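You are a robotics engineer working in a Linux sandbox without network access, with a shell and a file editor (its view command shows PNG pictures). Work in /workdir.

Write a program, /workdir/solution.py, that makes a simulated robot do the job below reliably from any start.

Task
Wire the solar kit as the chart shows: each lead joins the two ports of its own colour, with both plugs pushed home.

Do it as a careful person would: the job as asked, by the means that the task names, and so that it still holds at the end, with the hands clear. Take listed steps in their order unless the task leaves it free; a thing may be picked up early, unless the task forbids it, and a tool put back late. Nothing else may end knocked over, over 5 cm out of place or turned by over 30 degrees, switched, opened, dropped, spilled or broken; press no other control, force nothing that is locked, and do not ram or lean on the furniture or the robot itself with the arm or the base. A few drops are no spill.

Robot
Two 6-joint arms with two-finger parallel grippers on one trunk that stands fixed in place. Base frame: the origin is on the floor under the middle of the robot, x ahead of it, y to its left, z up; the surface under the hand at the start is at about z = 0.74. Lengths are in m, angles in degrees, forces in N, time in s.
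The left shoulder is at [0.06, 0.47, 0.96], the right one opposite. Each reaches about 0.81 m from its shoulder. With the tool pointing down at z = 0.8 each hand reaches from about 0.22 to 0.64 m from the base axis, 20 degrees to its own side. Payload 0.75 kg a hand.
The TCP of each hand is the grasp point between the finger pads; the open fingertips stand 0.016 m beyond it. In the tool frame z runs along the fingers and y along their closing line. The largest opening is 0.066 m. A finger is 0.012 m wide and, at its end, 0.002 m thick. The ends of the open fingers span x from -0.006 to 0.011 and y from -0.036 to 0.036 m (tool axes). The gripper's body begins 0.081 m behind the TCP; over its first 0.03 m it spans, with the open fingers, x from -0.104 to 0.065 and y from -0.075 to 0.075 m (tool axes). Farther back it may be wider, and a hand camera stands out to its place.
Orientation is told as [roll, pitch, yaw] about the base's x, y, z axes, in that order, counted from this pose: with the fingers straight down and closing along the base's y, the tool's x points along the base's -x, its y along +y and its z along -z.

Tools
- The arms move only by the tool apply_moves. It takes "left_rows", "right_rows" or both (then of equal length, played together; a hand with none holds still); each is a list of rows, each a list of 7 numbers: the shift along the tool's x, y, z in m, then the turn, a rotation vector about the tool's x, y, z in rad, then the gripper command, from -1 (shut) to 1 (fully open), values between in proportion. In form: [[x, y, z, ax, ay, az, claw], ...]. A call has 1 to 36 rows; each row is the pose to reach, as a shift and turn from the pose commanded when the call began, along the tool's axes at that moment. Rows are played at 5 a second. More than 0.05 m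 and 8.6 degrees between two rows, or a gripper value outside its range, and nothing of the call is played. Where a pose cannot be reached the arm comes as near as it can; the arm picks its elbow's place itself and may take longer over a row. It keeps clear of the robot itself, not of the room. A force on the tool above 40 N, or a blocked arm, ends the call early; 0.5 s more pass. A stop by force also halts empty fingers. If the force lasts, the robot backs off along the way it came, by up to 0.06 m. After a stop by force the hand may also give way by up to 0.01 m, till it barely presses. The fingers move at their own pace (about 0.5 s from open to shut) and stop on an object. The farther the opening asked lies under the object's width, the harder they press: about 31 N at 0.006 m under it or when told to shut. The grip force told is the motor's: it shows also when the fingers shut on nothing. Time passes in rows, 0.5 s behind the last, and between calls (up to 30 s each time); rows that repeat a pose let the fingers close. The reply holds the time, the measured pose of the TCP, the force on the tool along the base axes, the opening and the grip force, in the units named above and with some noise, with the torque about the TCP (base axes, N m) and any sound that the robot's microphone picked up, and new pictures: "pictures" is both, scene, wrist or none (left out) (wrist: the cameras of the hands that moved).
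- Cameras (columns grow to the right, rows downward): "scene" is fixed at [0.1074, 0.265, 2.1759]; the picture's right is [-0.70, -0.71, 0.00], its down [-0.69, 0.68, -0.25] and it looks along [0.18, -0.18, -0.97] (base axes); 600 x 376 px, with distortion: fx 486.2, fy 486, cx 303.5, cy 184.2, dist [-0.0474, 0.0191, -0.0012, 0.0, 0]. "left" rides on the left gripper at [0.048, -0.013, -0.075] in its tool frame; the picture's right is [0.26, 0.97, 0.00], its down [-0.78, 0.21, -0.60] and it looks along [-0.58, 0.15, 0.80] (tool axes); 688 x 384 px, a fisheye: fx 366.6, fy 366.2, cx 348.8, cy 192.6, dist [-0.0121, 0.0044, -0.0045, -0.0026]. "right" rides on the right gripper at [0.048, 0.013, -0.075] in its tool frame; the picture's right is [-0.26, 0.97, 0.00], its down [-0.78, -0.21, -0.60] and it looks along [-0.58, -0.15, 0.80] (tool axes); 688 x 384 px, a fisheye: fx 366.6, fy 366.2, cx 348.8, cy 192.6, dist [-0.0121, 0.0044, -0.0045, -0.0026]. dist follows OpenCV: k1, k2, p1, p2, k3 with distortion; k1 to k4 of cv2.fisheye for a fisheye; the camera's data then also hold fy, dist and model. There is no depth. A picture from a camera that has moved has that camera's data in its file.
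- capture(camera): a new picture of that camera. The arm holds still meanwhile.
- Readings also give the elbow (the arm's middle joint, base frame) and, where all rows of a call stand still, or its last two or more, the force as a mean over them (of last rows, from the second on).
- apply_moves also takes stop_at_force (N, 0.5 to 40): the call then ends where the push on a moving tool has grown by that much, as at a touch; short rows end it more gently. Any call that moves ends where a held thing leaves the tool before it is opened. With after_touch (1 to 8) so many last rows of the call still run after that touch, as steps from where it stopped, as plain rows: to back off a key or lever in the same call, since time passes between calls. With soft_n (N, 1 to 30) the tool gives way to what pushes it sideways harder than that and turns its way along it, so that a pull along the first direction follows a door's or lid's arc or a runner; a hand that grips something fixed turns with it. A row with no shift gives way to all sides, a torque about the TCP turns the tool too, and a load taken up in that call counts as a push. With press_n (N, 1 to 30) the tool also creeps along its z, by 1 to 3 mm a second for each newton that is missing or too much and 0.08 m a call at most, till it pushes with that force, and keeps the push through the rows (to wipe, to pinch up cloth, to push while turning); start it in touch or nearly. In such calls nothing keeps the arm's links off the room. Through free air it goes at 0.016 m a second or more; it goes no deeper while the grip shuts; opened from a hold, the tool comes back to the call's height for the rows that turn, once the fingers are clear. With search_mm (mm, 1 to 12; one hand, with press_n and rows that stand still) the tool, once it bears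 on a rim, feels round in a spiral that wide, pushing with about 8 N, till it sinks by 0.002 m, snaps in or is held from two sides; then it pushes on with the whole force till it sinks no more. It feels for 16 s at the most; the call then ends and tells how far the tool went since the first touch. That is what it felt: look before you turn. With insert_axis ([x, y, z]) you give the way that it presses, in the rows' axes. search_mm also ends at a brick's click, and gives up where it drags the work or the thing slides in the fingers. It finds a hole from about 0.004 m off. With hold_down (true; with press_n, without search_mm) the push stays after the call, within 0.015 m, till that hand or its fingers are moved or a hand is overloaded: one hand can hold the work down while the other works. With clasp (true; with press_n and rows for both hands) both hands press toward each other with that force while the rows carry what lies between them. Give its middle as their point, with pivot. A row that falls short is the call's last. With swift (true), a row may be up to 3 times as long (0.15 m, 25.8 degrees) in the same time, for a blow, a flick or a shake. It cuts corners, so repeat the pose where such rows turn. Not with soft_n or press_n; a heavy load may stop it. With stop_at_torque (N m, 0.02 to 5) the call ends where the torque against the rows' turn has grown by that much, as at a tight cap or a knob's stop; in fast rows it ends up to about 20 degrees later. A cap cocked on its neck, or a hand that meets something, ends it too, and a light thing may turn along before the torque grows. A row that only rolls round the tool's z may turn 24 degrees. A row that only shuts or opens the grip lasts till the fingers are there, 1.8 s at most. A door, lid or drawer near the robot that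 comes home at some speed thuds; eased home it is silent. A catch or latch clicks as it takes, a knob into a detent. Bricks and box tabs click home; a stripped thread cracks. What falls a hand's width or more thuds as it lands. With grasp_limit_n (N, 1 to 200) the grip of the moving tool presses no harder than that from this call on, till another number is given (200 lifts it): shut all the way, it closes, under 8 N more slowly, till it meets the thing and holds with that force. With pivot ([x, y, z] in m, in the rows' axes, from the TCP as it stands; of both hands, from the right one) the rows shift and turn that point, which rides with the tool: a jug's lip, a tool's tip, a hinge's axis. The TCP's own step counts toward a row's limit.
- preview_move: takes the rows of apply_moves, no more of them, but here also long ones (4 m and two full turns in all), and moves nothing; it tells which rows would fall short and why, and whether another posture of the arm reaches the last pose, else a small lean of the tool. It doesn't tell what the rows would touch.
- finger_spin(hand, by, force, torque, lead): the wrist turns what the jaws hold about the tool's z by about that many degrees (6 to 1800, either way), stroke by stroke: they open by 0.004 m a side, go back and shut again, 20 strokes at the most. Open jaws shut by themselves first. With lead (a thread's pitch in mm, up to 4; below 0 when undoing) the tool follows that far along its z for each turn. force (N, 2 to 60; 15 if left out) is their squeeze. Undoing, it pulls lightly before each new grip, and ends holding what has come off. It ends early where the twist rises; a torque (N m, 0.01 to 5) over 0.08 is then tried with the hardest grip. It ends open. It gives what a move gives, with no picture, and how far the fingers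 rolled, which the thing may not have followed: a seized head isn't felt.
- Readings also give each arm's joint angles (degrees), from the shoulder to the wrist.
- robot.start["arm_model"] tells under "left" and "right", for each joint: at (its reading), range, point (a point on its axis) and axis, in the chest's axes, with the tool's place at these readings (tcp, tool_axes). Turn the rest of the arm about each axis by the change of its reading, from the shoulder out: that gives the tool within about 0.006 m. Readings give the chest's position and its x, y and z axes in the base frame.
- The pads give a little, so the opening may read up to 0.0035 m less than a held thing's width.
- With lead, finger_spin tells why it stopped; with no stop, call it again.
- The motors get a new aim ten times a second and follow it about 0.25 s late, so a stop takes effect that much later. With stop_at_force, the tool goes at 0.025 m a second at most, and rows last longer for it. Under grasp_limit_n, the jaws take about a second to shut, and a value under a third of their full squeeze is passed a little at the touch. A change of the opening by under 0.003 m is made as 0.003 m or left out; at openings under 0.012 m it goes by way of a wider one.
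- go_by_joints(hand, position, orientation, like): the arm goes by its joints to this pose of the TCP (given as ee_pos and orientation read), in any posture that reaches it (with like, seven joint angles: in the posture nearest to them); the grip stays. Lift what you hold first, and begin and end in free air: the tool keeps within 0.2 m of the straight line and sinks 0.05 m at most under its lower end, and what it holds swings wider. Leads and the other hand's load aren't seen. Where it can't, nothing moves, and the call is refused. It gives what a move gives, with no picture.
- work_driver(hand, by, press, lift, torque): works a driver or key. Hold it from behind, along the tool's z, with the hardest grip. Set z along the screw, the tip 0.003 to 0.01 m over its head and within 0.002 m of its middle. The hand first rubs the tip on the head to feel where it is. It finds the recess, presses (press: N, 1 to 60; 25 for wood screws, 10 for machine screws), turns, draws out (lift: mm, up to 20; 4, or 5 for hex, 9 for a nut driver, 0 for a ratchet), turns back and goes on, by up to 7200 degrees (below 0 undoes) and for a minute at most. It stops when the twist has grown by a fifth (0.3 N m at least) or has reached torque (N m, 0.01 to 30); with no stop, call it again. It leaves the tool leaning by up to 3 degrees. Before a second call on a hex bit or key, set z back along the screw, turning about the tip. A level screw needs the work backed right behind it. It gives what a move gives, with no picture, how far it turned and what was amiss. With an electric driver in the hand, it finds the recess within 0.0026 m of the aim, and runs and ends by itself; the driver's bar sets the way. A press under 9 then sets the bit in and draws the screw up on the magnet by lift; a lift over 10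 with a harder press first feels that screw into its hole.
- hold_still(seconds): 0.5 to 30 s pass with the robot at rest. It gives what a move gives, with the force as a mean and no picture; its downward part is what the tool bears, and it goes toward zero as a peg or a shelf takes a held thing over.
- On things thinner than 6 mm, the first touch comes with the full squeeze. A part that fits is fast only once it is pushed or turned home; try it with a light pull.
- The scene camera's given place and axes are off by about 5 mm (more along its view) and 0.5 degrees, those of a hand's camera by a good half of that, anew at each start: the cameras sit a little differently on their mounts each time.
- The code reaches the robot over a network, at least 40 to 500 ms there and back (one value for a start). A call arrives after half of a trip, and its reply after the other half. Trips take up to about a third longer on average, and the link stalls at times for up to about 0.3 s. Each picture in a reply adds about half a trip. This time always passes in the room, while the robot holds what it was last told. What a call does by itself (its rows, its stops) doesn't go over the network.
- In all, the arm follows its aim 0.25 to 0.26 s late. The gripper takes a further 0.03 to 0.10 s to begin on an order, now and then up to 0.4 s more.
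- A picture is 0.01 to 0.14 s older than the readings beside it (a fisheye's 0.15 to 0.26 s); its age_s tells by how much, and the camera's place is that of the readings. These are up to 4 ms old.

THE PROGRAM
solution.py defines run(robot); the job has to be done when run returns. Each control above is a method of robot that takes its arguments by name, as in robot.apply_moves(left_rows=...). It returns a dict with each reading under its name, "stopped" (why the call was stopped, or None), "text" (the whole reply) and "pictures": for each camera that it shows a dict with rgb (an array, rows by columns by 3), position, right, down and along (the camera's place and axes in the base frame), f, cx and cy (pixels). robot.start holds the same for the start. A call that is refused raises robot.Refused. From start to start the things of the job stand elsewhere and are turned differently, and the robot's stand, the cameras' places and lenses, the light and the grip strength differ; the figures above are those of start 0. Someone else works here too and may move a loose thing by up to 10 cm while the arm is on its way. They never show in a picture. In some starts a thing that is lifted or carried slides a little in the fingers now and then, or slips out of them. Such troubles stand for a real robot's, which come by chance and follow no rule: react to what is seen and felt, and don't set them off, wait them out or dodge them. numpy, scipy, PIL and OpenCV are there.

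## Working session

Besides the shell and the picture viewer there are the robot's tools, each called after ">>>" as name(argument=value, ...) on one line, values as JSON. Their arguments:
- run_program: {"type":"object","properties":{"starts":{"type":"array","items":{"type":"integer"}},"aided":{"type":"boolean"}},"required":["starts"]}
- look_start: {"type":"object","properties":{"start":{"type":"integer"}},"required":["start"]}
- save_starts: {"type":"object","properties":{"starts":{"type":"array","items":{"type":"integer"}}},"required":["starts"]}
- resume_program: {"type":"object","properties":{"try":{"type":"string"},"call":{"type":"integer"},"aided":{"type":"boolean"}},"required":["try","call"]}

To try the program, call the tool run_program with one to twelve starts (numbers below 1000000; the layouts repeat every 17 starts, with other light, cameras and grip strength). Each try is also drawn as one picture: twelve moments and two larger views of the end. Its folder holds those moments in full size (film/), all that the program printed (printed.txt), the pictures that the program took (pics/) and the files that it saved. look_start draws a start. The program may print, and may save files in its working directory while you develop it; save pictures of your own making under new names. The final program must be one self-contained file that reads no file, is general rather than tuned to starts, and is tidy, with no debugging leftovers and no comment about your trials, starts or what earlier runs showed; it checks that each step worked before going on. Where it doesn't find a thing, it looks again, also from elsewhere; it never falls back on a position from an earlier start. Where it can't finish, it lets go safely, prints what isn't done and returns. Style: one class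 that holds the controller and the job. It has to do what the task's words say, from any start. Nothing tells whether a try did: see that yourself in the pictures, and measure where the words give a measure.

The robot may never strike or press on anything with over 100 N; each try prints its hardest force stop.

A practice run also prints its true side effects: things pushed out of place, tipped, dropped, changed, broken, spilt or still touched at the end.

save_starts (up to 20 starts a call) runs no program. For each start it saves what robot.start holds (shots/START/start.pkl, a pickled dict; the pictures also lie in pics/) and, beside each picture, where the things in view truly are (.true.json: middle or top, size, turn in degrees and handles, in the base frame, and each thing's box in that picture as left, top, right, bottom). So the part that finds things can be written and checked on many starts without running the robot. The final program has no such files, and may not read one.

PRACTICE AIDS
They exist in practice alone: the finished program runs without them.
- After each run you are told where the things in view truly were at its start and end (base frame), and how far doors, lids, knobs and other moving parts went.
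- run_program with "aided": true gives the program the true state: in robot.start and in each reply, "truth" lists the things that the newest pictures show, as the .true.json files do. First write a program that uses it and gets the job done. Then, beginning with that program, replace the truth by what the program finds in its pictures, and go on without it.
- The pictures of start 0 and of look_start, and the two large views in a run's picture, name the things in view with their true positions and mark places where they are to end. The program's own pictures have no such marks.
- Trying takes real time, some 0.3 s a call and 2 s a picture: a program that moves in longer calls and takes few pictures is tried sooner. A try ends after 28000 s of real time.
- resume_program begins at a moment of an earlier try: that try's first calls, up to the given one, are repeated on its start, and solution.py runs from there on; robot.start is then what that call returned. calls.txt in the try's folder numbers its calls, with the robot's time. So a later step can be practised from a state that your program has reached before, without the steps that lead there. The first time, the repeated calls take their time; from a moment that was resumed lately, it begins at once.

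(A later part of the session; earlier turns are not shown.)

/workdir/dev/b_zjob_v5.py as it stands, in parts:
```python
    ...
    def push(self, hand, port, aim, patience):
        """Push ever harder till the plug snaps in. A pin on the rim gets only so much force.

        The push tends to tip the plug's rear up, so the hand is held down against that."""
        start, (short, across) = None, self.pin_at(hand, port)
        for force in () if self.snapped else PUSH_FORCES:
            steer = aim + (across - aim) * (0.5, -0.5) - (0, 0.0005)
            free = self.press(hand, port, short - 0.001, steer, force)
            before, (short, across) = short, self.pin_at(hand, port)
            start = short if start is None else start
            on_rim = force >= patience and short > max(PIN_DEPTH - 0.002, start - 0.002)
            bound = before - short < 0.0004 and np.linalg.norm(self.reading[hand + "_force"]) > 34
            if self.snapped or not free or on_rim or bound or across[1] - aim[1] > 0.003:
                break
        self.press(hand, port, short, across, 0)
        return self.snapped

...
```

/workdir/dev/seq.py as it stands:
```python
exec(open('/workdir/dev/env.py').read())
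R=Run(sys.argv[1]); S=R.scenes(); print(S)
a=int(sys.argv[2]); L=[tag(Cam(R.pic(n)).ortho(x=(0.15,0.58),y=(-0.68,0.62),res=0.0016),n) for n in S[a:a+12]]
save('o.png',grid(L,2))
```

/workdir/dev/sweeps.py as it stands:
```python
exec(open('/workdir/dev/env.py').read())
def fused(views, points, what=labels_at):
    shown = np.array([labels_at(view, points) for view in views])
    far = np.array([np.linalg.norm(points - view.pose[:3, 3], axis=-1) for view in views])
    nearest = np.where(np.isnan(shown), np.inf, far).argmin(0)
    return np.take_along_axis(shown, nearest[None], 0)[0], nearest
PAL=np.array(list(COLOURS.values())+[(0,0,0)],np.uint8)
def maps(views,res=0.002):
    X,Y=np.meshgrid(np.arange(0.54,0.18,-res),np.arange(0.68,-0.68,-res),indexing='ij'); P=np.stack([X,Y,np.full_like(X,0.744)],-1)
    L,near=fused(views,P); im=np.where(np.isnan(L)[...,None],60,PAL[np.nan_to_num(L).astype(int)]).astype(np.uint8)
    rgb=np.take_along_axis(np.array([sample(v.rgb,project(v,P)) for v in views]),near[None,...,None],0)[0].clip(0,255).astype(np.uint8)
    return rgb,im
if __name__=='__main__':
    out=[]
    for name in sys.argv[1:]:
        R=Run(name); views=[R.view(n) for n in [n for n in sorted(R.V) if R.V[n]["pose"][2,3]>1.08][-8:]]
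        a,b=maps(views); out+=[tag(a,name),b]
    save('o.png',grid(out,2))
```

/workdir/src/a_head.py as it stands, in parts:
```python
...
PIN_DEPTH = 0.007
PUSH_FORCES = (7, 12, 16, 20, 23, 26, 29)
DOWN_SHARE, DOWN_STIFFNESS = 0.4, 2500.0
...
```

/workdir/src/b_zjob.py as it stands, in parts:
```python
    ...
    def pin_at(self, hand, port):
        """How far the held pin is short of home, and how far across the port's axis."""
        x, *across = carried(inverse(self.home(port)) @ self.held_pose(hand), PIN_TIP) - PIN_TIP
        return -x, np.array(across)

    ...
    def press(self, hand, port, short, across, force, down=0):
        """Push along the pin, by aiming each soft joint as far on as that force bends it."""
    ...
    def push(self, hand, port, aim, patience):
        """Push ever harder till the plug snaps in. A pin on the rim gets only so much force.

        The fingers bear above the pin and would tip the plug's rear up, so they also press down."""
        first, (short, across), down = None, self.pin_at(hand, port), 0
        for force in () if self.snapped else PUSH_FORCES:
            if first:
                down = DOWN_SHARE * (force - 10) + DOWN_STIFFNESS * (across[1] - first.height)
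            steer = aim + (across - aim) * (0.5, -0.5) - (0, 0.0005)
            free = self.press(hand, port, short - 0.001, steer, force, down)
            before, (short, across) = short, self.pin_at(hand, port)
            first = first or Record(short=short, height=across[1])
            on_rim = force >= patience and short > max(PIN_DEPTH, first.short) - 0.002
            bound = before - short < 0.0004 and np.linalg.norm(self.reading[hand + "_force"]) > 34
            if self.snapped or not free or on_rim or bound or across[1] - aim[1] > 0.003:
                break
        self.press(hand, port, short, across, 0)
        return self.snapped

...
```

View /workdir/runs/025_start59/film.png

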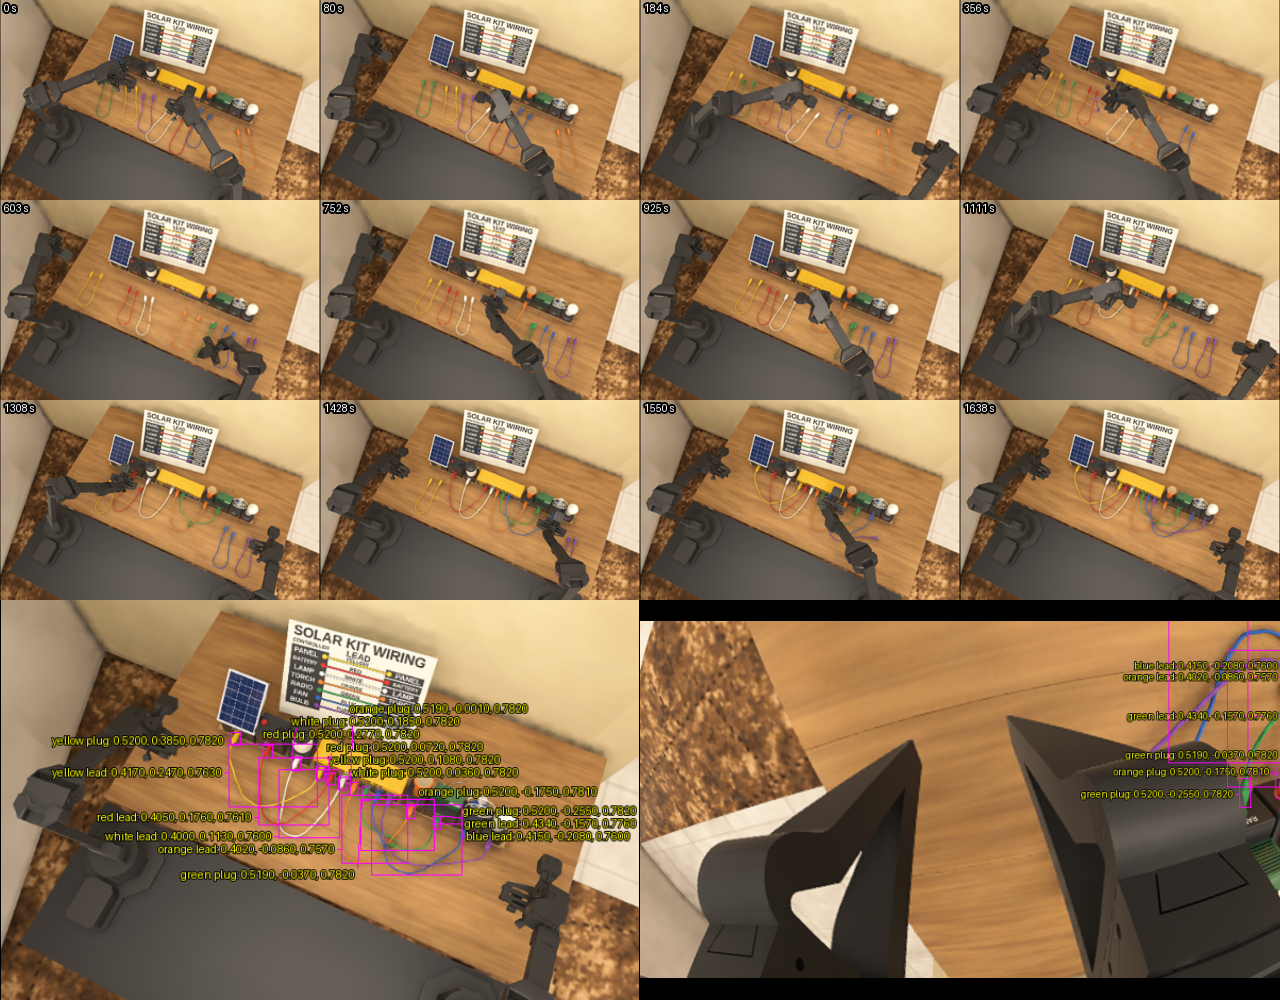

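```bash
cd /workdir && for s in 58 59 61 63 66 67; do echo == $s; awk '/INSERT|AGAIN/{h=$4" "$5" "$6} / push /{ $1="";$2="";$3=""; print h, $0}' runs/025_start$s/log.txt | sed -E "s/\['heard: snap'\]/*/; s/\['stopped[^]]*\]/!/; s/\['heard: snap', 'stopped[^]]*\]/*!/; s/ +/ /g; s/ F0.*//; s/^([a-z]+ [a-z]+ [-0-9]*) .* ([^ ]+ F7)/\1 \2/" | cut -c1-240; done
```

```text
== 58
right orange -175 7.0(-0.1,-0.5) F7+0:5.2(0.4,-0.1)[22]t89/0 F12-1:3.0(-0.3,0.0)[24]t89/1 F16-3:0.3(-0.7,-0.2)[28]t89/0 F20-4:-2.5(-0.6,-0.5)[34]t89/0*
right orange -1 6.8(0.7,0.6) F7+0:4.5(0.0,0.0)[24]t90/0 F12-1:2.1(-0.0,-0.6)[30]t90/0 F16-1:-0.2(-0.4,-0.7)[14]t90/0 F20-2:-2.4(-0.3,-0.8)[31]t90/0*
left white 185 7.0(-0.8,-0.5) F7+0:6.1(-0.8,-0.6)[22]t90/0 F12-1:3.5(0.2,0.1)[17]t90/0 F16-4:-0.5(0.2,-0.2)[22]t90/0*
left white 35 8.0(-1.8,-0.9) F7+0:7.8(-2.0,-1.1)[12]t90/-1 F12-1:4.8(-0.2,-0.2)[20]t90/0 F16-5:3.1(-0.6,-0.7)[32]t91/0 F20-5:2.3(-0.6,-1.9)[30]t93/-1 F23-3:-1.1(-0.8,-2.0)[35]t93/-1*
right green -256 6.9(-0.6,-0.5) F7+0:4.8(-1.0,-0.1)[13]t90/0 F12-1:3.2(-0.8,-0.3)[13]t90/0 F16-2:1.4(-0.6,-0.4)[22]t90/0 F20-3:-1.7(-0.7,-0.6)[21]t90/0*
right green -36 7.2(-0.3,-0.6) F7+0:5.5(-1.0,-0.5)[19]t91/0 F12-1:3.9(-1.1,-1.0)[17]t91/0 F16-1:1.9(-1.0,-1.3)[22]t91/0 F20-2:-2.1(-1.0,-1.4)[31]t91/0*
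left red 277 6.8(-0.7,-1.2) F7+0:6.4(-0.8,-1.2)[19]t90/-1 F12-1:3.9(-0.1,-0.5)[21]t90/0 F16-4:2.2(-0.3,-0.9)[30]t90/0 F20-5:-1.7(-0.3,-0.6)[32]t90/0*
left red 72 7.8(0.0,-0.4) F7+0:5.2(0.1,0.4)[15]t90/1 F12-1:3.4(0.3,-0.4)[27]t90/0 F16-0:0.7(0.1,-0.1)[26]t89/0 F20-3:-1.9(-0.1,-0.5)[39]t90/0*
right blue -72 6.0(0.5,-0.4) F7+0:3.5(-0.4,-0.5)[20] F12-1:1.0(-0.2,-0.9)[25] F16-1:-3.2(-0.5,-0.9)[28]*
right blue -338 6.3(-0.9,-0.3) F7+0:4.1(-0.6,0.7)[12] F12-1:2.1(-0.6,0.2)[16] F16-1:0.1(-0.5,0.1)[20] F20-2:-2.8(-0.6,0.7)[25]*
left yellow 385 6.6(-0.7,-1.2) F7+0:4.0(0.2,-0.1)[14]t90/0 F12-1:1.0(-0.0,0.2)[19]t90/0 F16-3:-1.9(0.1,0.1)[26]t90/0*
left yellow 108 7.8(-0.4,-0.4) F7+0:5.1(-0.2,0.5)[13]t90/0 F12-1:0.4(-0.3,0.1)[20]t90/0 F16-1:-1.4(-0.3,0.0)[33]t90/0*
right purple -108 7.0(-0.1,-0.7) F7+0:5.8(-0.1,-0.4)[24] F12-1:5.0(-0.1,-1.0)[26] F16-1:3.1(-0.5,-1.4)[28] F20-1:2.1(-0.5,-1.6)[32] F23-2:-2.1(-0.7,-1.1)[33]*
right purple -412 7.1(-0.3,-1.2) F7+0:5.8(-0.4,-0.8)[17] F12-1:2.7(-0.3,0.6)[20] F16-6:-2.1(-0.6,0.4)[24]*
== 59
right orange -170 7.5(-2.1,-2.4) F7+0:7.0(-1.9,-2.6)[8]t89/-2 F12-1:4.6(-0.6,-0.0)[12]t89/0 F16-9:2.3(-0.8,-1.3)[25]t91/-1 F20-7:0.0(-0.8,-1.3)[22]t92/-1 F23-9:-2.0(-0.6,-1.4)[29]t92/-1*
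right orange 4 6.6(-0.6,0.8) F7+0:4.9(0.1,0.4)[24]t90/1 F12-1:2.4(0.4,-0.6)[23]t89/0 F16-0:1.3(0.4,-0.3)[26]t89/1 F20-2:-2.1(0.3,-0.4)[27]t89/0*
left white 189 7.9(-0.7,-1.5) F7+0:7.7(-0.6,-1.5)[22]t90/-1 F12-1:5.5(-0.2,-0.2)[18]t91/0 F16-6:2.7(0.1,-1.3)[30]t93/-1 F20-5:2.0(0.0,-1.4)[35]t93/-1 F23-6:1.0(0.5,-1.6)[37]t94/-2 F26-6:0.6(-0.3,-1.6)[3]t94/-2!
white F7+0:3.6(0.3,0.2)[17]t94/-2 F12-1:3.4(0.6,0.3)[25]t94/-2 F16-3:3.4(0.7,0.2)[34]t94/-2 F20-4:2.4(1.1,-0.3)[37]t95/-2 F23-4:2.6(0.3,-0.3)[2]t95/-2!
white F7+0:5.2(0.4,-0.1)[22]t94/-1 F12-1:5.0(0.6,-0.0)[30]t94/-1 F16-2:4.9(0.9,-0.0)[38]t94/-1
left white 189 7.9(-0.1,-0.4) F7+0:5.8(0.3,0.2)[12]t90/0 F12-1:3.7(1.0,0.3)[25]t90/0 F16-2:2.2(0.8,0.3)[28]t90/0 F20-4:-0.4(1.2,0.2)[27]t90/0*
left white 40 7.7(-0.3,-0.1) F7+0:5.7(0.8,0.4)[12]t89/1 F12-1:0.6(1.2,0.1)[22]t90/0 F16-2:-1.6(1.1,-0.1)[31]t89/0*
right green -251 6.5(-1.1,-0.5) F7+0:4.4(-1.3,0.1)[11]t89/1 F12-1:2.6(-0.9,-0.0)[16]t89/1 F16-2:-0.5(-0.7,0.0)[24]t89/0 F20-4:-2.7(-0.9,0.0)[31]t89/0*
right green -32 6.2(-2.0,0.3) F7+0:4.7(-1.0,0.6)[15]t90/2 F12-1:1.0(-0.4,-1.0)[25]t90/0 F16+2:-2.0(-0.1,-0.3)[37]t87/1 F20-2:-3.7(-0.1,-0.2)[36]t86/1*
left red 281 7.6(0.1,-0.7) F7+0:4.4(0.8,0.6)[17]t89/0 F12-1:3.2(0.9,0.6)[21]t89/0 F16-2:2.2(0.9,0.4)[27]t89/0 F20-3:-1.9(0.8,0.5)[25]t89/0*
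left red 76 5.9(1.3,-0.2) F7+0:4.5(1.2,-0.0)[13]t89/1 F12-1:1.9(1.2,-0.5)[24]t89/0 F16-1:-2.7(1.4,-0.1)[31]t90/0*
right blue -68 6.5(-1.7,-0.4) F7+0:4.6(-2.3,-0.3)[16] F12-1:4.0(-1.5,-0.3)[25] F16-2:3.7(-1.1,-0.4)[23] F20-4:1.6(-0.9,-0.9)[21] F23-4:-1.3(-0.8,-1.0)[26] F26-5:-4.1(-0.3,-0.9)[35]*
right blue -334 7.0(0.2,1.1) F7+0:3.4(-1.2,0.6)[15] F12-1:1.2(-1.5,0.6)[20] F16-2:-2.9(-1.3,0.3)[17]*
left yellow 389 8.4(-0.4,-0.7) F7+0:8.1(0.3,-0.8)[26]t89/-1 F12-1:4.4(0.6,0.8)[18]t90/0 F16-6:0.2(0.7,0.3)[25]t90/0*
left yellow 112 7.9(-0.7,-0.2) F7+0:5.2(0.5,0.5)[15]t90/0 F12-1:2.4(0.6,0.4)[15]t90/0 F16-2:-1.2(0.8,0.2)[25]t90/0*
right purple -104 6.5(-0.6,-0.6) F7+0:5.3(-1.0,-0.6)[15] F12-1:5.1(-0.7,-0.7)[20] F16-2:4.6(-0.5,-0.4)[22] F20-5:1.8(-0.6,-1.0)[30] F23-4:-1.1(-0.6,-0.9)[28] F26-6:-2.7(-0.6,-1.0)[41]*
right purple -409 7.4(-0.8,-0.7) F7+0:5.0(-0.9,0.4)[12] F12-1:3.0(-0.3,0.9)[24] F16-4:0.4(-0.6,0.7)[27] F20-5:-2.6(-0.7,0.4)[36]*
== 61
right orange -176 6.6(0.8,-0.5) F7+0:5.9(-0.3,-0.9)[27]t90/0 F12-1:1.3(-1.2,-0.2)[20]t90/0 F16-4:-2.1(-1.4,-0.5)[31]t90/0*
right orange -2 6.0(-1.1,-0.5) F7+0:4.0(-1.0,-0.4)[24]t89/1 F12-1:1.8(-1.4,-0.5)[28]t89/0 F16-2:-2.3(-1.4,-0.7)[26]t89/0*
left white 182 7.8(-0.8,-0.5) F7+0:5.4(0.6,-0.5)[15]t90/0 F12-1:1.7(0.9,-0.8)[19]t90/0 F16-2:-1.0(0.6,-1.0)[28]t90/0*
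left white 33 7.5(-0.6,-0.2) F7+0:5.6(0.8,-0.6)[14]t89/1 F12-1:3.7(0.5,-0.9)[20]t90/0 F16-2:1.3(0.6,-0.8)[21]t90/0 F20-3:-1.7(0.4,-1.2)[33]t90/0*
right green -257 6.7(0.1,-0.4) F7+0:3.8(-0.7,-0.4)[15]t90/0 F12-1:2.9(-0.7,-0.2)[22]t90/0 F16-3:0.7(-0.9,-0.6)[27]t90/0 F20-4:-2.5(-1.3,-0.7)[35]t90/0*
right green -38 6.2(-1.5,-0.0) F7+0:4.8(-1.4,0.4)[15]t90/1 F12-1:2.1(-1.2,-0.4)[24]t90/0 F16-0:-0.6(-1.5,-0.5)[26]t90/0 F20-2:-3.1(-1.7,-0.6)[33]t90/0*
left red 274 7.2(-0.8,-0.9) F7+0:5.1(0.8,-1.0)[12]t90/0 F12-1:3.8(1.0,-1.2)[22]t89/0 F16-2:1.5(1.0,-1.3)[26]t89/0 F20-3:-1.6(1.0,-1.3)[32]t90/0*
left red 69 7.1(-0.1,0.3) F7+0:6.0(-0.3,-0.0)[22]t90/1 F12-1:3.4(0.8,-1.0)[27]t90/0 F16-0:2.5(0.8,-1.2)[30]t90/0 F20-1:-1.0(0.9,-1.3)[29]t90/0*
right blue -74 6.2(0.6,-0.5) F7+0:4.2(-0.3,-0.3)[20] F12-1:1.6(-0.8,-0.7)[22] F16-1:-2.1(-0.9,-0.6)[23]*
right blue -340 6.6(-0.2,0.3) F7+0:4.7(-0.8,0.1)[17] F12-1:2.6(-1.0,-0.3)[18] F16-1:-0.3(-1.1,-0.1)[23] F20-4:-2.7(-1.2,-0.4)[33]*
left yellow 382 7.4(0.1,-1.2) F7+0:5.2(0.5,-0.4)[14]t89/0 F12-1:3.6(0.3,-0.3)[25]t89/0 F16-3:0.4(0.5,-0.4)[22]t89/0*
left yellow 105 7.3(0.0,-0.0) F7+0:6.4(-0.0,-0.4)[19]t90/1 F12-1:5.5(0.6,-0.5)[22]t90/1 F16-2:3.6(0.9,-1.2)[26]t90/0 F20-2:2.3(1.0,-1.0)[31]t90/0 F23-4:-1.0(1.1,-1.2)[28]t90/0*
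right purple -110 6.8(-0.3,-0.4) F7+0:4.7(-0.6,-0.7)[22] F12-1:3.6(-1.0,-1.2)[24] F16-1:2.7(-1.5,-1.2)[29] F20-3:1.5(-1.6,-1.3)[33] F23-4:-2.1(-1.7,-1.2)[29]*
right purple -414 6.2(-0.2,-0.7) F7+0:4.2(-0.3,0.1)[15] F12-1:1.7(-0.6,0.1)[21] F16-2:-1.9(-0.5,0.0)[23]*
== 63
right orange -173 7.5(0.4,-0.8) F7+0:4.8(-0.1,-0.0)[10]t89/0 F12-1:3.2(0.1,-0.3)[23]t89/0 F16-2:0.5(-0.2,-0.3)[23]t89/0 F20-3:-1.5(-0.2,-0.3)[32]t89/0*
right orange 2 7.1(-0.3,0.5) F7+0:5.0(-0.2,0.3)[20]t89/1 F12-1:2.9(-0.4,-0.2)[20]t89/0 F16-1:0.9(-0.5,-0.4)[30]t89/0 F20-2:-2.3(-0.3,-0.3)[32]t89/0*
left white 187 8.3(-0.5,-0.6) F7+0:6.8(-0.3,0.2)[18]t90/0 F12-1:4.5(0.4,-0.1)[20]t90/0 F16-2:0.9(0.9,-0.2)[24]t90/0 F20-3:-0.9(0.8,-0.2)[33]t90/0*
left white 38 8.3(-0.4,-0.2) F7+0:5.9(0.2,0.1)[18]t90/0 F12-1:3.9(0.3,-0.0)[24]t90/0 F16-2:-0.4(0.6,-0.0)[26]t90/0*
right green -34 6.1(-0.9,0.4) F7+0:5.0(0.1,0.6)[10]t89/1 F12-1:2.5(-0.7,-0.5)[19]t89/0 F16+0:1.4(-0.7,-0.6)[24]t89/0 F20-1:-2.8(-0.6,-0.8)[26]t89/0*
right green -253 6.3(0.1,0.4) F7+0:4.2(0.0,0.2)[18]t89/1 F12-1:2.3(-0.2,-0.4)[23]t89/0 F16-1:1.1(-0.4,-0.5)[29]t89/0 F20-2:-2.2(-0.4,-0.4)[27]t89/0*
left red 279 6.7(-0.4,-0.9) F7+0:5.0(0.5,-0.2)[17]t90/0 F12-1:3.0(0.4,-0.3)[22]t90/0 F16-2:0.3(0.8,-0.1)[25]t90/0*
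left red 74 6.9(-1.6,-0.3) F7+0:6.6(-1.2,-0.3)[26]t89/1 F12-1:3.5(0.2,-0.4)[26]t89/0 F16-2:0.9(0.6,-0.5)[31]t89/0 F20-4:-2.0(0.5,-0.6)[35]t89/0*
right blue -70 6.4(-0.4,-0.2) F7+0:4.3(-0.5,-0.5)[18] F12-1:1.4(-0.5,-0.8)[19] F16-2:-2.8(-0.4,-1.1)[23]*
right blue -335 6.3(0.1,-0.3) F7+0:4.2(0.1,0.8)[16] F12-1:2.2(-0.2,-0.0)[23] F16-0:1.2(-0.1,0.1)[29] F20-2:-2.4(-0.2,-0.1)[27]*
left yellow 387 6.6(-0.3,-0.7) F7+0:4.5(0.1,0.1)[17]t90/0 F12-1:2.8(0.4,-0.2)[24]t90/0 F16-2:-0.3(0.6,0.0)[25]t90/0*
left yellow 111 8.4(-0.4,0.0) F7+0:6.4(0.7,0.6)[17]t90/1 F12-1:4.3(1.1,0.3)[23]t89/0 F16-2:2.6(1.1,-0.2)[26]t90/0 F20-2:-0.5(1.2,0.0)[27]t90/0*
right purple -106 7.5(0.5,-0.9) F7+0:4.8(0.2,-0.1)[11] F12-1:2.8(0.4,-0.1)[19] F16-2:-2.1(0.4,-0.4)[24]*
right purple -409 6.9(-0.1,-0.1) F7+0:5.1(0.1,0.4)[19] F12-1:3.0(0.0,0.2)[20] F16-2:0.3(-0.1,0.0)[25] F20-3:-2.3(-0.0,-0.2)[30]*
== 66
right orange -176 6.4(0.2,-0.0) F7+0:4.7(0.3,0.3)[14]t89/1 F12-1:1.6(0.1,-0.1)[17]t89/0 F16-1:-1.5(0.7,-0.3)[21]t89/0 F20-3:-3.2(0.5,-0.6)[36]t89/0*
right orange -1 7.4(1.4,-0.4) F7+0:6.1(1.0,0.6)[20]t90/1 F12-1:4.1(0.3,0.1)[24]t90/0 F16-1:2.9(0.6,-0.1)[26]t90/0 F20-2:1.5(0.9,-0.2)[31]t90/0 F23-3:-2.0(0.8,-0.2)[20]t90/0*
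left white 184 7.3(-0.7,-0.5) F7+0:5.2(-0.4,-0.0)[12]t90/0 F12-1:3.3(-0.6,-0.0)[14]t90/0 F16-2:-0.3(-0.9,-0.2)[20]t90/0*
left white 35 7.7(-0.9,-0.1) F7+0:5.8(-0.3,0.3)[17]t90/1 F12-1:4.7(-0.4,-0.0)[13]t90/0 F16-2:3.4(-0.7,-0.4)[19]t90/0 F20-2:2.9(-1.2,-0.2)[31]t90/0 F23-4:-0.7(-1.0,-0.3)[28]t90/0*
right green -257 6.2(-0.7,-1.0) F7+0:3.8(-0.9,-0.2)[13]t90/0 F12-1:1.9(-1.0,-0.5)[18]t90/0 F16-2:-2.0(-1.2,-0.5)[21]t90/0*
right green -38 7.0(-2.1,-0.9) F7+0:5.0(-1.2,-0.9)[13]t90/0 F12-1:3.4(0.1,-0.1)[21]t90/0 F16-4:-0.2(0.1,-0.6)[28]t90/0 F20-5:-3.1(0.6,-0.6)[33]t90/0*
left red 275 7.0(-0.4,0.0) F7+0:5.9(-0.8,0.3)[18]t90/1 F12-1:3.9(-0.5,-0.5)[20]t90/0 F16-0:2.1(-0.6,0.1)[27]t88/1 F20-3:-2.0(-0.5,-0.2)[26]t88/1*
left red 71 7.4(1.2,-1.0) F7+0:5.8(0.7,-0.0)[11]t90/0 F12-1:4.3(-0.5,-0.0)[20]t90/0 F16-2:3.1(-0.8,-0.3)[21]t90/0 F20-3:0.4(-0.9,-0.4)[27]t90/0 F23-4:-2.3(-1.2,-0.4)[28]t90/0*
right blue -74 5.9(-0.4,0.3) F7+0:4.1(0.1,0.5)[13] F12-1:2.1(0.1,-0.1)[22] F16-1:0.8(0.4,-0.2)[26] F20-2:-2.7(0.4,-0.2)[24]*
right blue -339 6.2(-0.8,-1.2) F7+0:3.5(-0.3,0.7)[15] F12-1:0.6(0.3,-0.4)[23] F16+0:-1.6(0.2,0.1)[22] F20-3:-4.2(0.4,-0.1)[31]*
left yellow 383 6.9(0.4,-0.2) F7+0:5.0(0.6,-0.1)[14]t89/1 F12-1:2.5(0.4,-0.0)[20]t87/1 F16-3:-1.2(0.3,-0.1)[22]t87/1 F20-4:-2.8(0.2,-0.3)[36]t87/1*
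left yellow 107 7.6(-0.3,-0.8) F7+0:4.8(-0.4,-0.2)[13]t90/0 F12-1:1.5(-0.6,-0.4)[18]t90/0 F16-2:-1.3(-0.7,-0.3)[24]t90/0*
right purple -110 7.4(-0.0,0.4) F7+0:6.4(0.3,0.4)[19] F12-1:4.4(0.1,-0.3)[18] F16-1:2.7(0.4,-0.3)[26] F20-2:-0.0(0.4,-0.4)[25] F23-3:-2.0(0.6,-0.5)[40]*
right purple -412 5.9(-2.2,-0.0) F7+0:4.4(-1.6,-0.3)[18] F12-1:2.5(-0.8,-0.2)[19] F16-3:0.3(-0.5,-0.6)[28] F20-3:-3.4(-0.5,-0.8)[27]*
== 67
right orange -174 7.1(0.1,0.7) F7+0:5.3(-0.7,0.4)[17]t89/1 F12-1:2.8(-0.7,0.3)[20]t89/0 F16-2:-1.6(-0.8,-0.0)[24]t89/0*
right orange 1 6.9(-1.5,-0.1) F7+0:5.0(-0.3,0.1)[22]t89/1 F12-1:2.8(-0.2,-0.4)[23]t89/0 F16-1:1.4(-0.2,-0.2)[29]t89/0 F20-3:-1.8(-0.2,-0.3)[29]t89/0*
left white 186 7.0(-0.2,0.1) F7+0:5.5(-0.2,0.2)[18]t89/1 F12-1:3.7(0.3,-0.4)[19]t89/0 F16-1:2.1(0.0,-0.4)[26]t89/0 F20-2:-1.8(0.2,-0.5)[27]t89/0*
left white 37 7.5(-0.1,-0.5) F7+0:6.0(-0.4,0.1)[11]t90/0 F12-1:2.7(0.5,-0.6)[28]t90/0 F16-1:-0.3(0.5,-0.5)[30]t90/0*
right green -35 5.6(-0.5,1.1) F7+0:4.3(-0.1,0.7)[16]t89/2 F12-1:1.8(-0.2,-0.4)[27]t89/1 F16+0:1.0(-0.3,-0.2)[24]t89/1 F20-2:-2.1(-0.6,-0.3)[30]t89/1 F23-3:-3.9(-0.4,-0.7)[8]t89/0*!
right green -254 5.4(-0.4,-0.0) F7+0:3.8(-0.3,-0.4)[18]t88/1 F12-1:1.7(-0.6,-0.8)[20]t88/1 F16-1:-0.2(-0.7,-0.9)[22]t89/1 F20-3:-3.4(-0.9,-0.9)[28]t89/1*
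left red 278 7.1(-0.5,-0.8) F7+0:5.0(0.9,-0.1)[16]t89/0 F12-1:3.4(0.4,-0.1)[21]t89/0 F16-2:0.4(0.8,-0.0)[23]t89/0 F20-4:-1.4(0.7,-0.5)[36]t89/0*
left red 73 7.0(-0.5,0.0) F7+0:3.4(0.6,-0.1)[18]t89/0 F12-1:-0.7(0.9,-0.3)[17]t89/0*
right blue -71 6.3(-1.8,0.5) F7+0:5.2(-1.1,0.6)[19] F12-1:2.7(-0.2,-0.2)[21] F16-0:1.3(-0.4,-0.2)[23] F20-2:-3.2(-0.3,-0.1)[29]*
right blue -336 6.3(-0.5,-0.3) F7+0:3.5(-0.6,0.2)[17] F12-1:1.4(-0.7,-0.1)[20] F16-2:-0.4(-0.8,-0.1)[25] F20-3:-3.6(-0.6,-0.0)[26]*
left yellow 386 7.2(-0.6,-0.9) F7+0:5.0(0.5,0.4)[12]t90/0 F12-1:3.4(0.4,0.3)[20]t90/0 F16-2:0.4(0.4,0.1)[19]t89/0 F20-3:-1.7(0.4,-0.3)[30]t89/0*
left yellow 109 7.2(0.2,-0.6) F7+0:3.8(0.9,-0.0)[18]t89/1 F12-1:0.9(0.7,-0.1)[17]t89/1 F16-2:-1.8(0.9,-0.1)[26]t89/0*
right purple -107 7.1(-0.5,-0.5) F7+0:5.5(-0.4,-0.5)[22] F12-1:2.6(-0.6,-1.2)[18] F16-1:-1.2(-0.7,-0.8)[24]*
right purple -411 6.3(0.3,-0.2) F7+0:4.6(-0.6,0.2)[17] F12-1:2.0(-0.7,-0.4)[15] F16-1:-0.3(-0.5,-0.2)[19] F20-3:-3.0(-0.6,-0.4)[28]*
```

```bash
cd /workdir && python - <<'E'
p='src/b_zjob.py'; s=open(p).read()
old=s[s.index("        first, (short, across), down = None"):s.index("            bound = before - short")]
new='''        start, (short, across) = None, self.pin_at(hand, port)
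        level = across[1]
        for force in () if self.snapped else PUSH_FORCES:
            down = DOWN_SHARE * max(force - 10, 0) + DOWN_STIFFNESS * (across[1] - level)
            steer = aim + (across - aim) * (0.5, -0.5) - (0, 0.0005)
            free = self.press(hand, port, short - 0.001, steer, force, down)
            before, (short, across) = short, self.pin_at(hand, port)
            start = short if start is None else start
            level = across[1] if force < 15 or before > PIN_DEPTH - 0.001 else level
            on_rim = force >= patience and short > max(PIN_DEPTH, start) - 0.002
'''
s=s.replace(old,new); open(p,'w').write(s)
E
python dev/seq.py 025_start67 6; cp dev/o.png dev/o2.png; python dev/seq.py 025_start59 9; grep -E "CARRY|REARR|ADVANCE|^[a-z]" runs/025_start67/log.txt | cut -c1-130 | head -60
```

```text
[56, 85, 114, 143, 172, 201, 230, 260, 290, 319, 342, 371, 399, 421, 451, 473, 502, 528, 554, 581, 606, 641, 670, 687, 716, 744, 770, 796, 821, 848, 874, 900, 925, 951, 1010]
[56, 86, 115, 144, 174, 194, 223, 255, 285, 315, 343, 372, 401, 427, 456, 472, 496, 510, 539, 566, 593, 610, 614, 630, 659, 688, 704, 732, 760, 787, 812, 842, 867, 892, 917, 948, 1007]
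 56    72 CARRY left red at [ 277. -146.] 9 len 242 to [240. 489.] worth 7.6/-24.9
 85   136 CARRY right orange at [ 254. -424.] 1 len 242 to [ 240. -125.] worth 6.5/20.1
114   196 CARRY right purple at [274.  86.] 9 len 242 to [ 243. -479.] worth 8.8/19.5
143   255 CARRY right blue at [ 216. -316.] 29 len 242 to [ 243. -368.] worth 7.6/16.6
172   310 CARRY left yellow at [274. 148.] 21 len 242 to [241. 242.] worth 10.0/-54.2
201   358 CARRY left white at [255.  28.] -2 len 242 to [241. 132.] worth 7.2/16.1
230   417 CARRY left yellow at [236. 252.] -4 len 242 to [243.   6.] worth 4.6/-43.0
260   476 CARRY left red at [238. 484.] 0 len 242 to [244. 250.] worth 6.4/19.4
290   535 CARRY left green at [213. 406.] -4 len 242 to [242. 490.] worth 2.6/-37.1
319   586 CARRY left yellow at [237.  -4.] 4 len 242 to [240. 360.] worth 5.2/23.8
the left hand was stopped on its way
342   617 CARRY left yellow at [323. -40.] 6 len 242 to [249. 364.] worth 8.8/27.3
371   672 CARRY left yellow at [413. 402.] -92 len 242 to [243. 369.] worth 10.0/14.6
399   722 CARRY left green at [233. 468.] 7 len 242 to [241.  -1.] worth 2.7/-65.8
the fingers did not get the green cord alone
421   750 CARRY left green at [236. 443.] 19 len 242 to [243.  -2.] worth 7.6/-65.3
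451   806 CARRY right green at [236.  21.] -10 len 242 to [ 242. -244.] worth 3.4/16.0
the fingers did not get the green cord alone
473   832 CARRY right green at [244.  35.] -17 len 242 to [ 245. -243.] worth 6.4/19.6
502   885 == ADVANCE orange 0
528   925 == ADVANCE orange 0
554   963 == ADVANCE white 0
581  1004 == ADVANCE white 0
606  1040 == ADVANCE green 0
627  1074 REARRANGE green True
641  1087 CARRY right green at [ 230. -266.] 14 len 242 to [ 241. -249.] worth 4.0/8.6
670  1142 == ADVANCE green 1
673  1152 REARRANGE green False
687  1165 CARRY right green at [ 351. -215.] -19 len 114 to [ 363. -289.] worth 10.0/34.4
716  1213 == ADVANCE green 2
744  1257 == ADVANCE green 0
770  1293 == ADVANCE red 0
796  1329 == ADVANCE red 0
821  1368 == ADVANCE blue 0
848  1410 == ADVANCE blue 0
874  1446 == ADVANCE yellow 0
900  1482 == ADVANCE yellow 0
925  1519 == ADVANCE purple 0
951  1561 == ADVANCE purple 0
```

View /workdir/dev/o2.png

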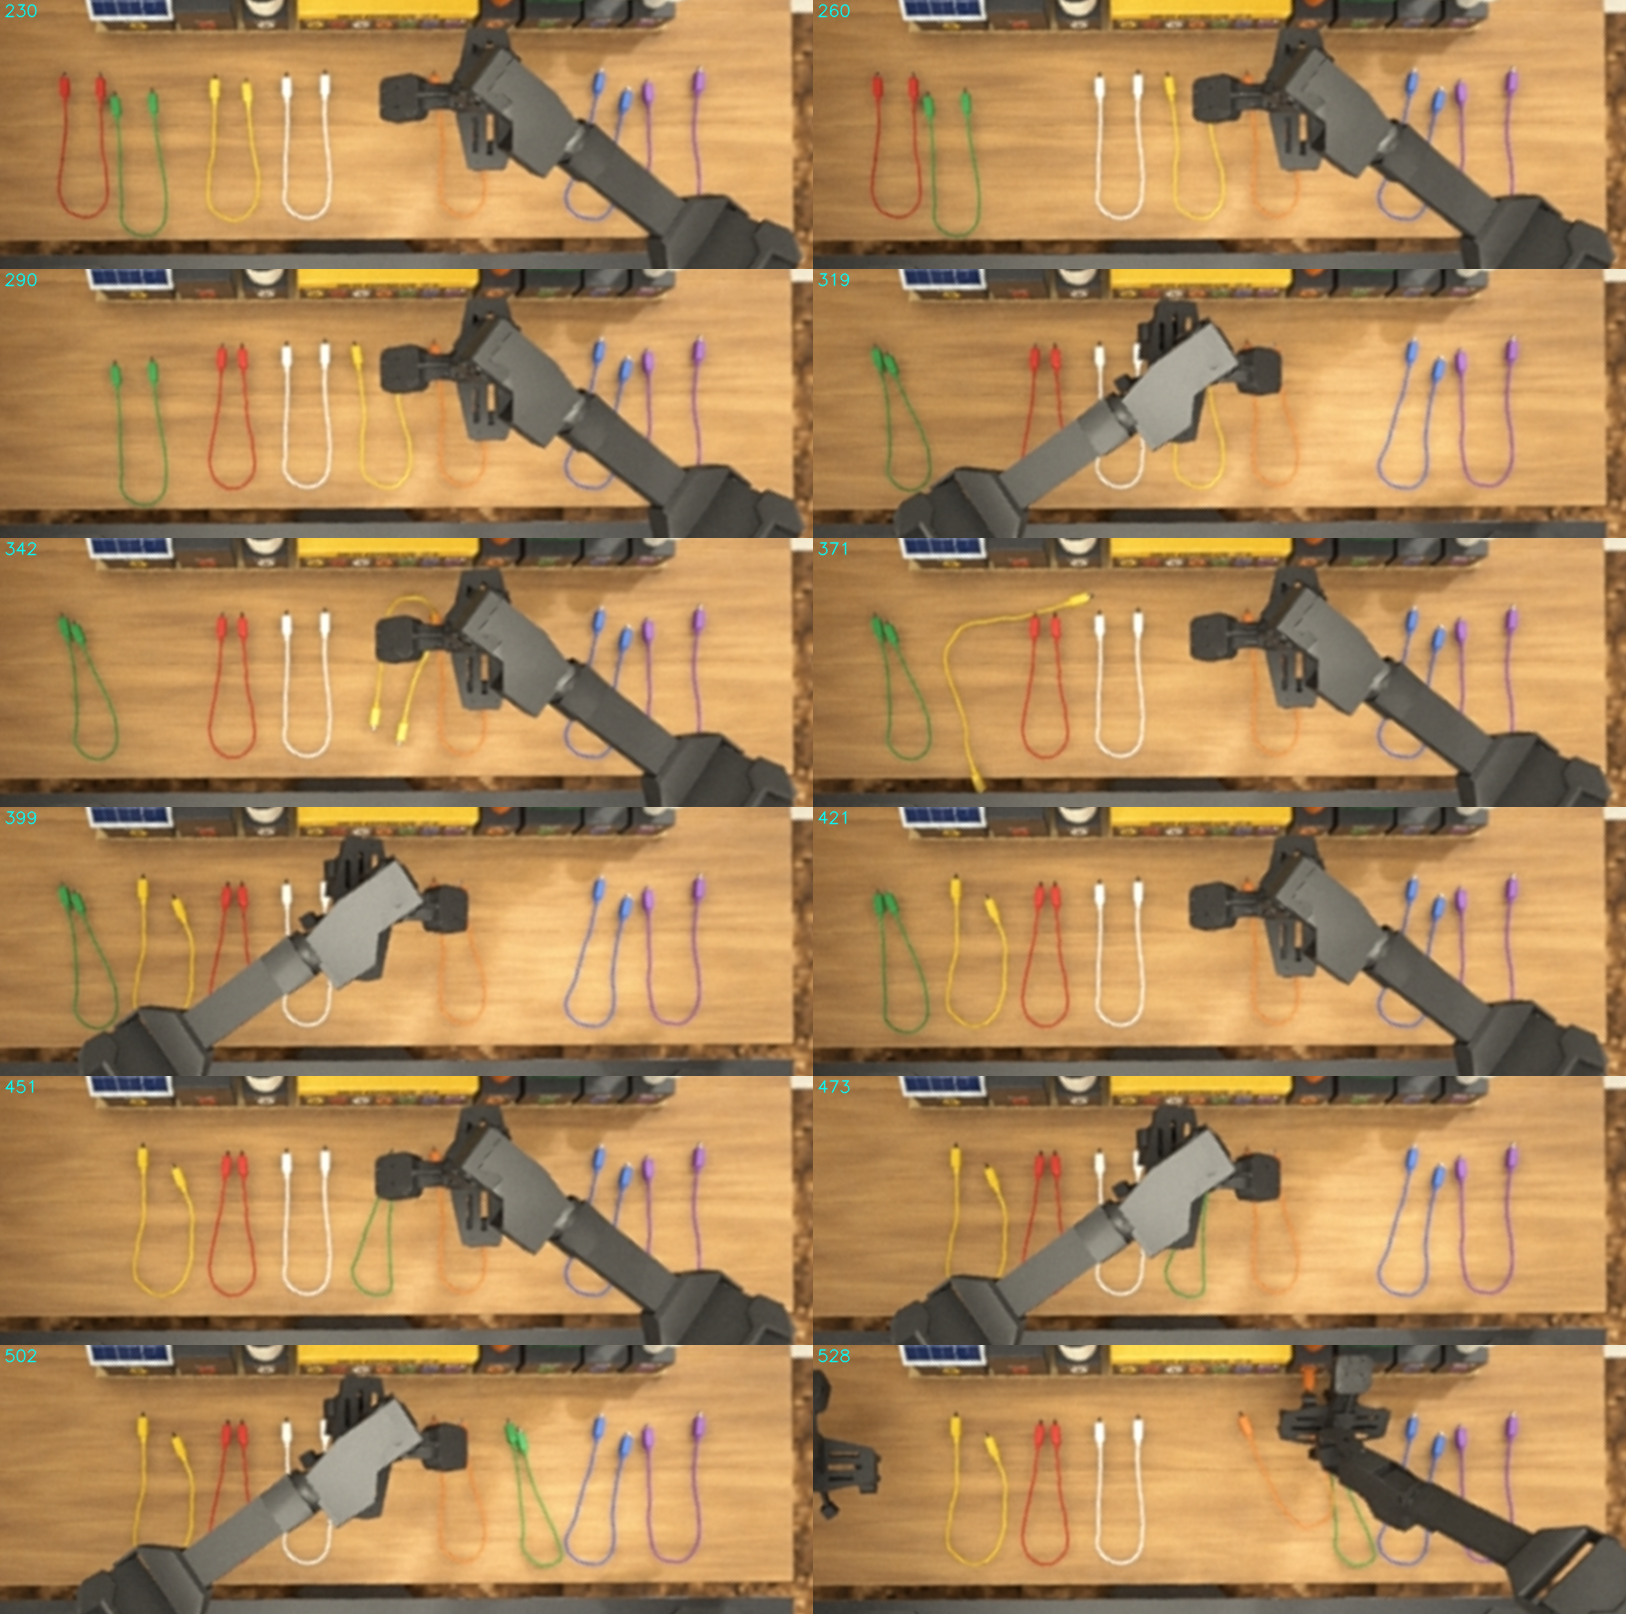

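View /workdir/dev/o.png

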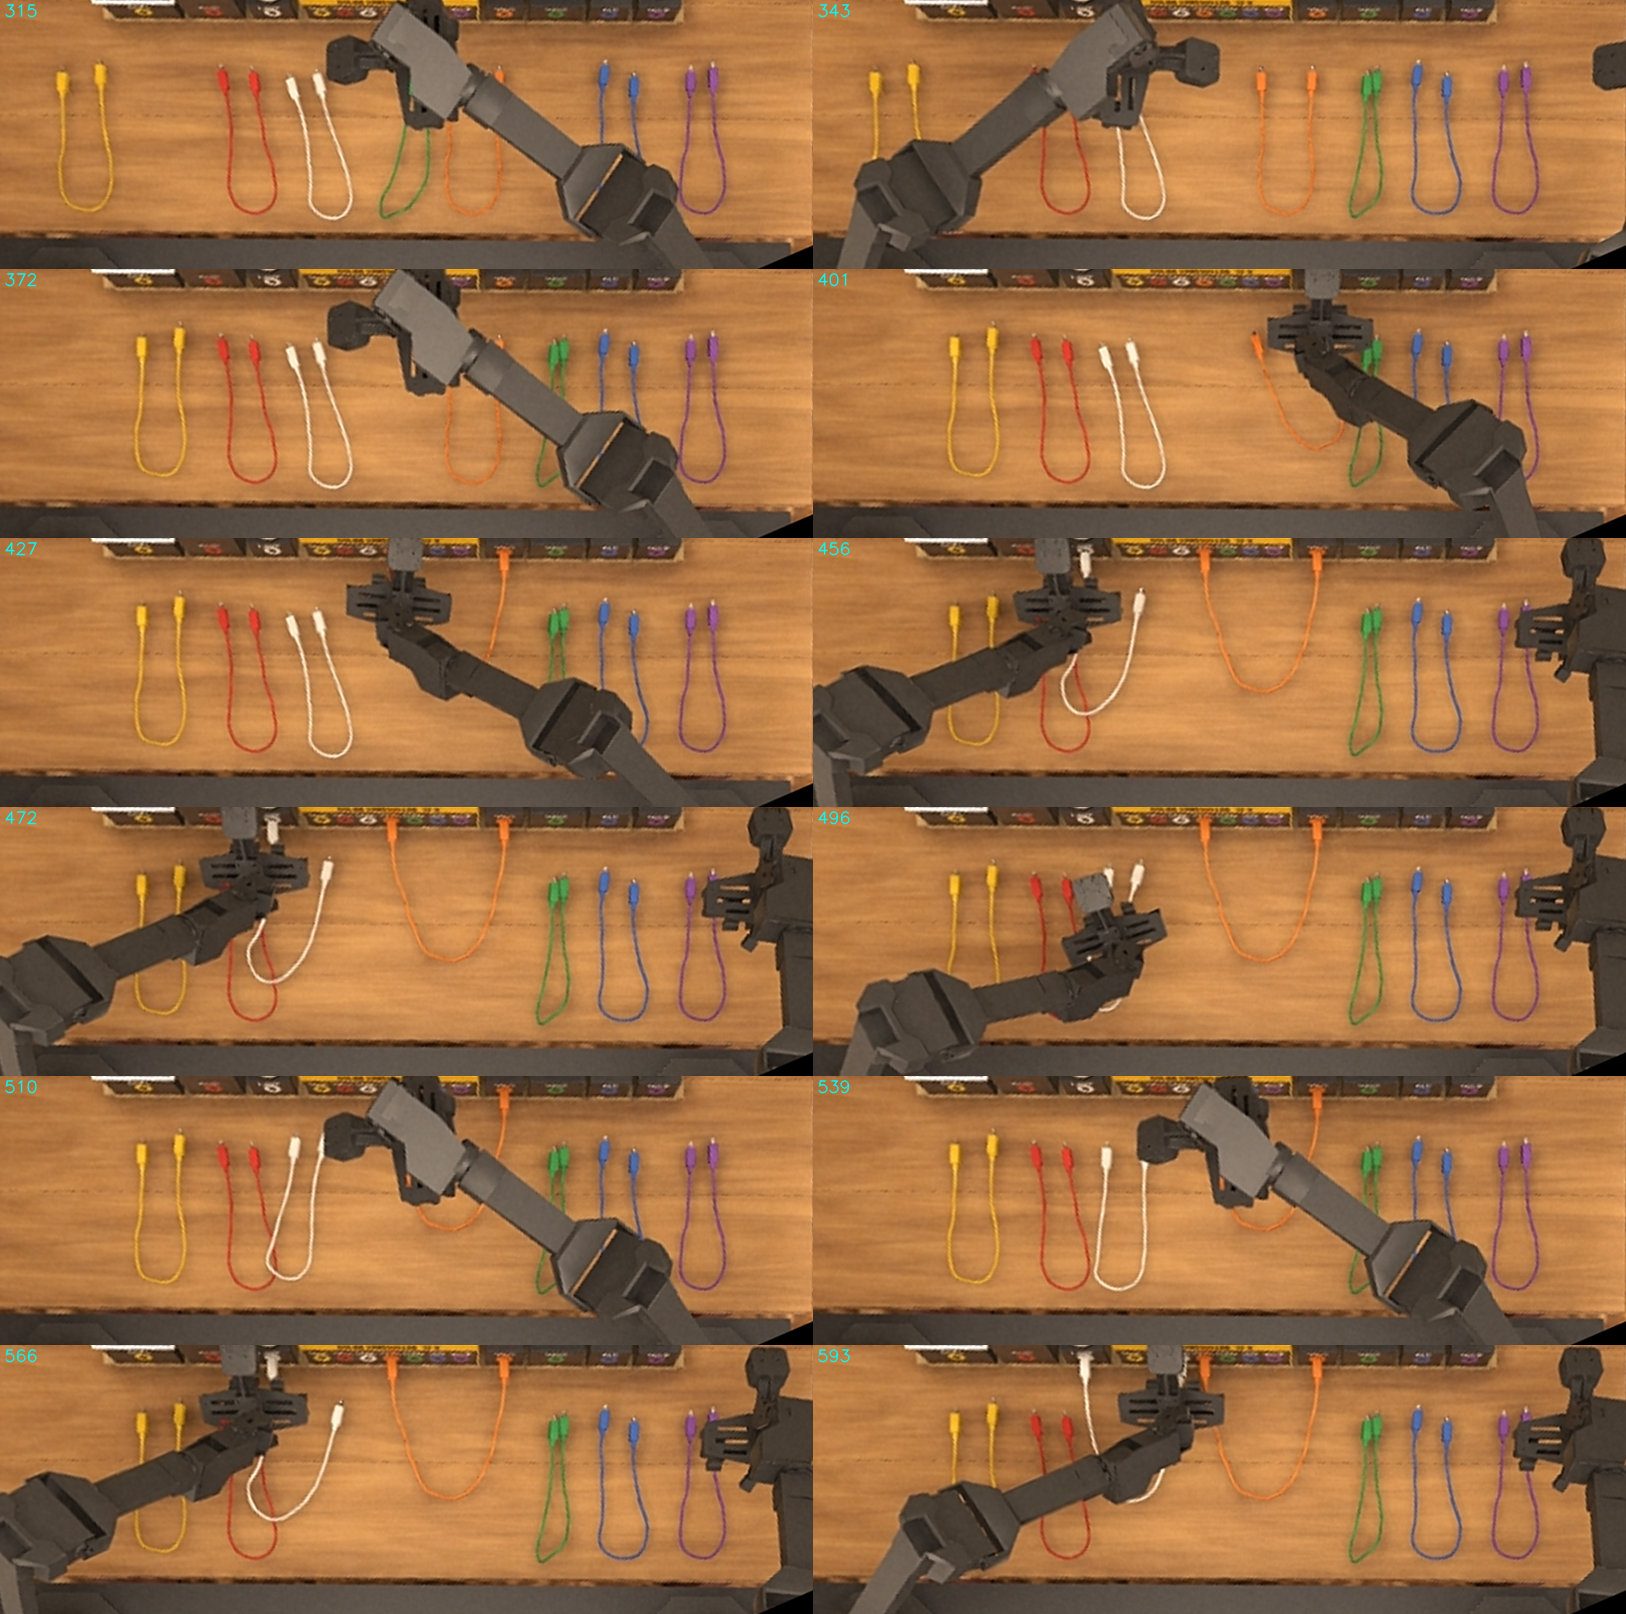

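```bash
cd /workdir && cat dev/sw.py; awk '$1>=319 && $1<=400' runs/025_start67/log.txt | cut -c1-260; python dev/sw.py 025_start67:341 025_start67:370
```

```text
# sw.py RUN:N ... : the sweep that ended nearest to call N
exec(open('/workdir/dev/sweeps.py').read().split("if __name__")[0])
out=[]
for a in sys.argv[1:]:
    name,n=a.split(':'); R=Run(name); e=min((e for e in R.log['events'] if e['kind']=='sweep'),key=lambda e:abs(e['n']-int(n)))
    a,b=maps([R.view(n) for n in e['views']]); b=np.ascontiguousarray(b); a=np.ascontiguousarray(a)
    px=lambda p:(int(round((0.68-p[1])/0.002)),int(round((0.54-p[0])/0.002)))
    for l in e['leads'].values():
        for p in l['points'][l['along']<0.001]: cv2.circle(b,px(p),0,(0,255,255),-1)
    for c in R.log['events']:
        if c['kind']=='carry' and 0<=c['n']-e['n']<3: cv2.circle(b,px(c['spot'][:3,3]),5,(255,0,255),1)
    out+=[tag(a,'%s %d'%(name,e['n'])),b]
save('o.png',grid(out,2))
319   586 CARRY left yellow at [237.  -4.] 4 len 242 to [240. 360.] worth 5.2/23.8
325   597      set_fingers l P[240.  -7. 759.] miss[-0.9 -3.1 -0.5] F[-6. 11.  7.] op 2.3 
326   601      carry l P[ 325.   -3. 1064.] miss[-1.4  1.9 11.6] F[  8. -10.   6.] op 0.0 ['stopped in row 19 (left hand): the held thing left the tool']
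327   603      set_fingers l P[ 326.   -3. 1061.] miss[-1.7  2.  14. ] F[-1.  1. -2.] op 25.0 
341   617   sweep ora(445,-132|246*) whi(449,125|218*) gre(438,502|217) red(443,242|217*) blu(437,-372|219*) yel(405,-45|112) pur(443,-472|215*)
342   617 CARRY left yellow at [323. -40.] 6 len 242 to [249. 364.] worth 8.8/27.3
349   634      set_fingers l P[329. -43. 758.] miss[-0.8  1.1 -0.9] F[-4.  8.  4.] op 1.9 
356   657      set_fingers l P[251. 361. 766.] miss[-1.5  3.  -0.7] F[-3. -0.  1.] op 24.9 
370   672   sweep ora(447,-108|210*) whi(448,125|218*) gre(438,502|216) red(443,242|217*) blu(437,-372|220*) yel(489,191|427) pur(443,-473|216*)
371   672 CARRY left yellow at [413. 402.] -92 len 242 to [243. 369.] worth 10.0/14.6
377   684      set_fingers l P[414. 399. 756.] miss[ 2.2  1.2 -1.3] F[-7.  1. 11.] op 2.3 
384   705      set_fingers l P[243. 367. 767.] miss[ 0.8  2.4 -0.1] F[ 1. -1.  0.] op 25.2 
398   722   sweep ora(446,-109|210*) whi(447,124|216*) gre(439,502|216) red(442,238|216*) blu(437,-371|219*) yel(438,356|213*) pur(443,-474|216*)
399   722 CARRY left green at [233. 468.] 7 len 242 to [241.  -1.] worth 2.7/-65.8
```

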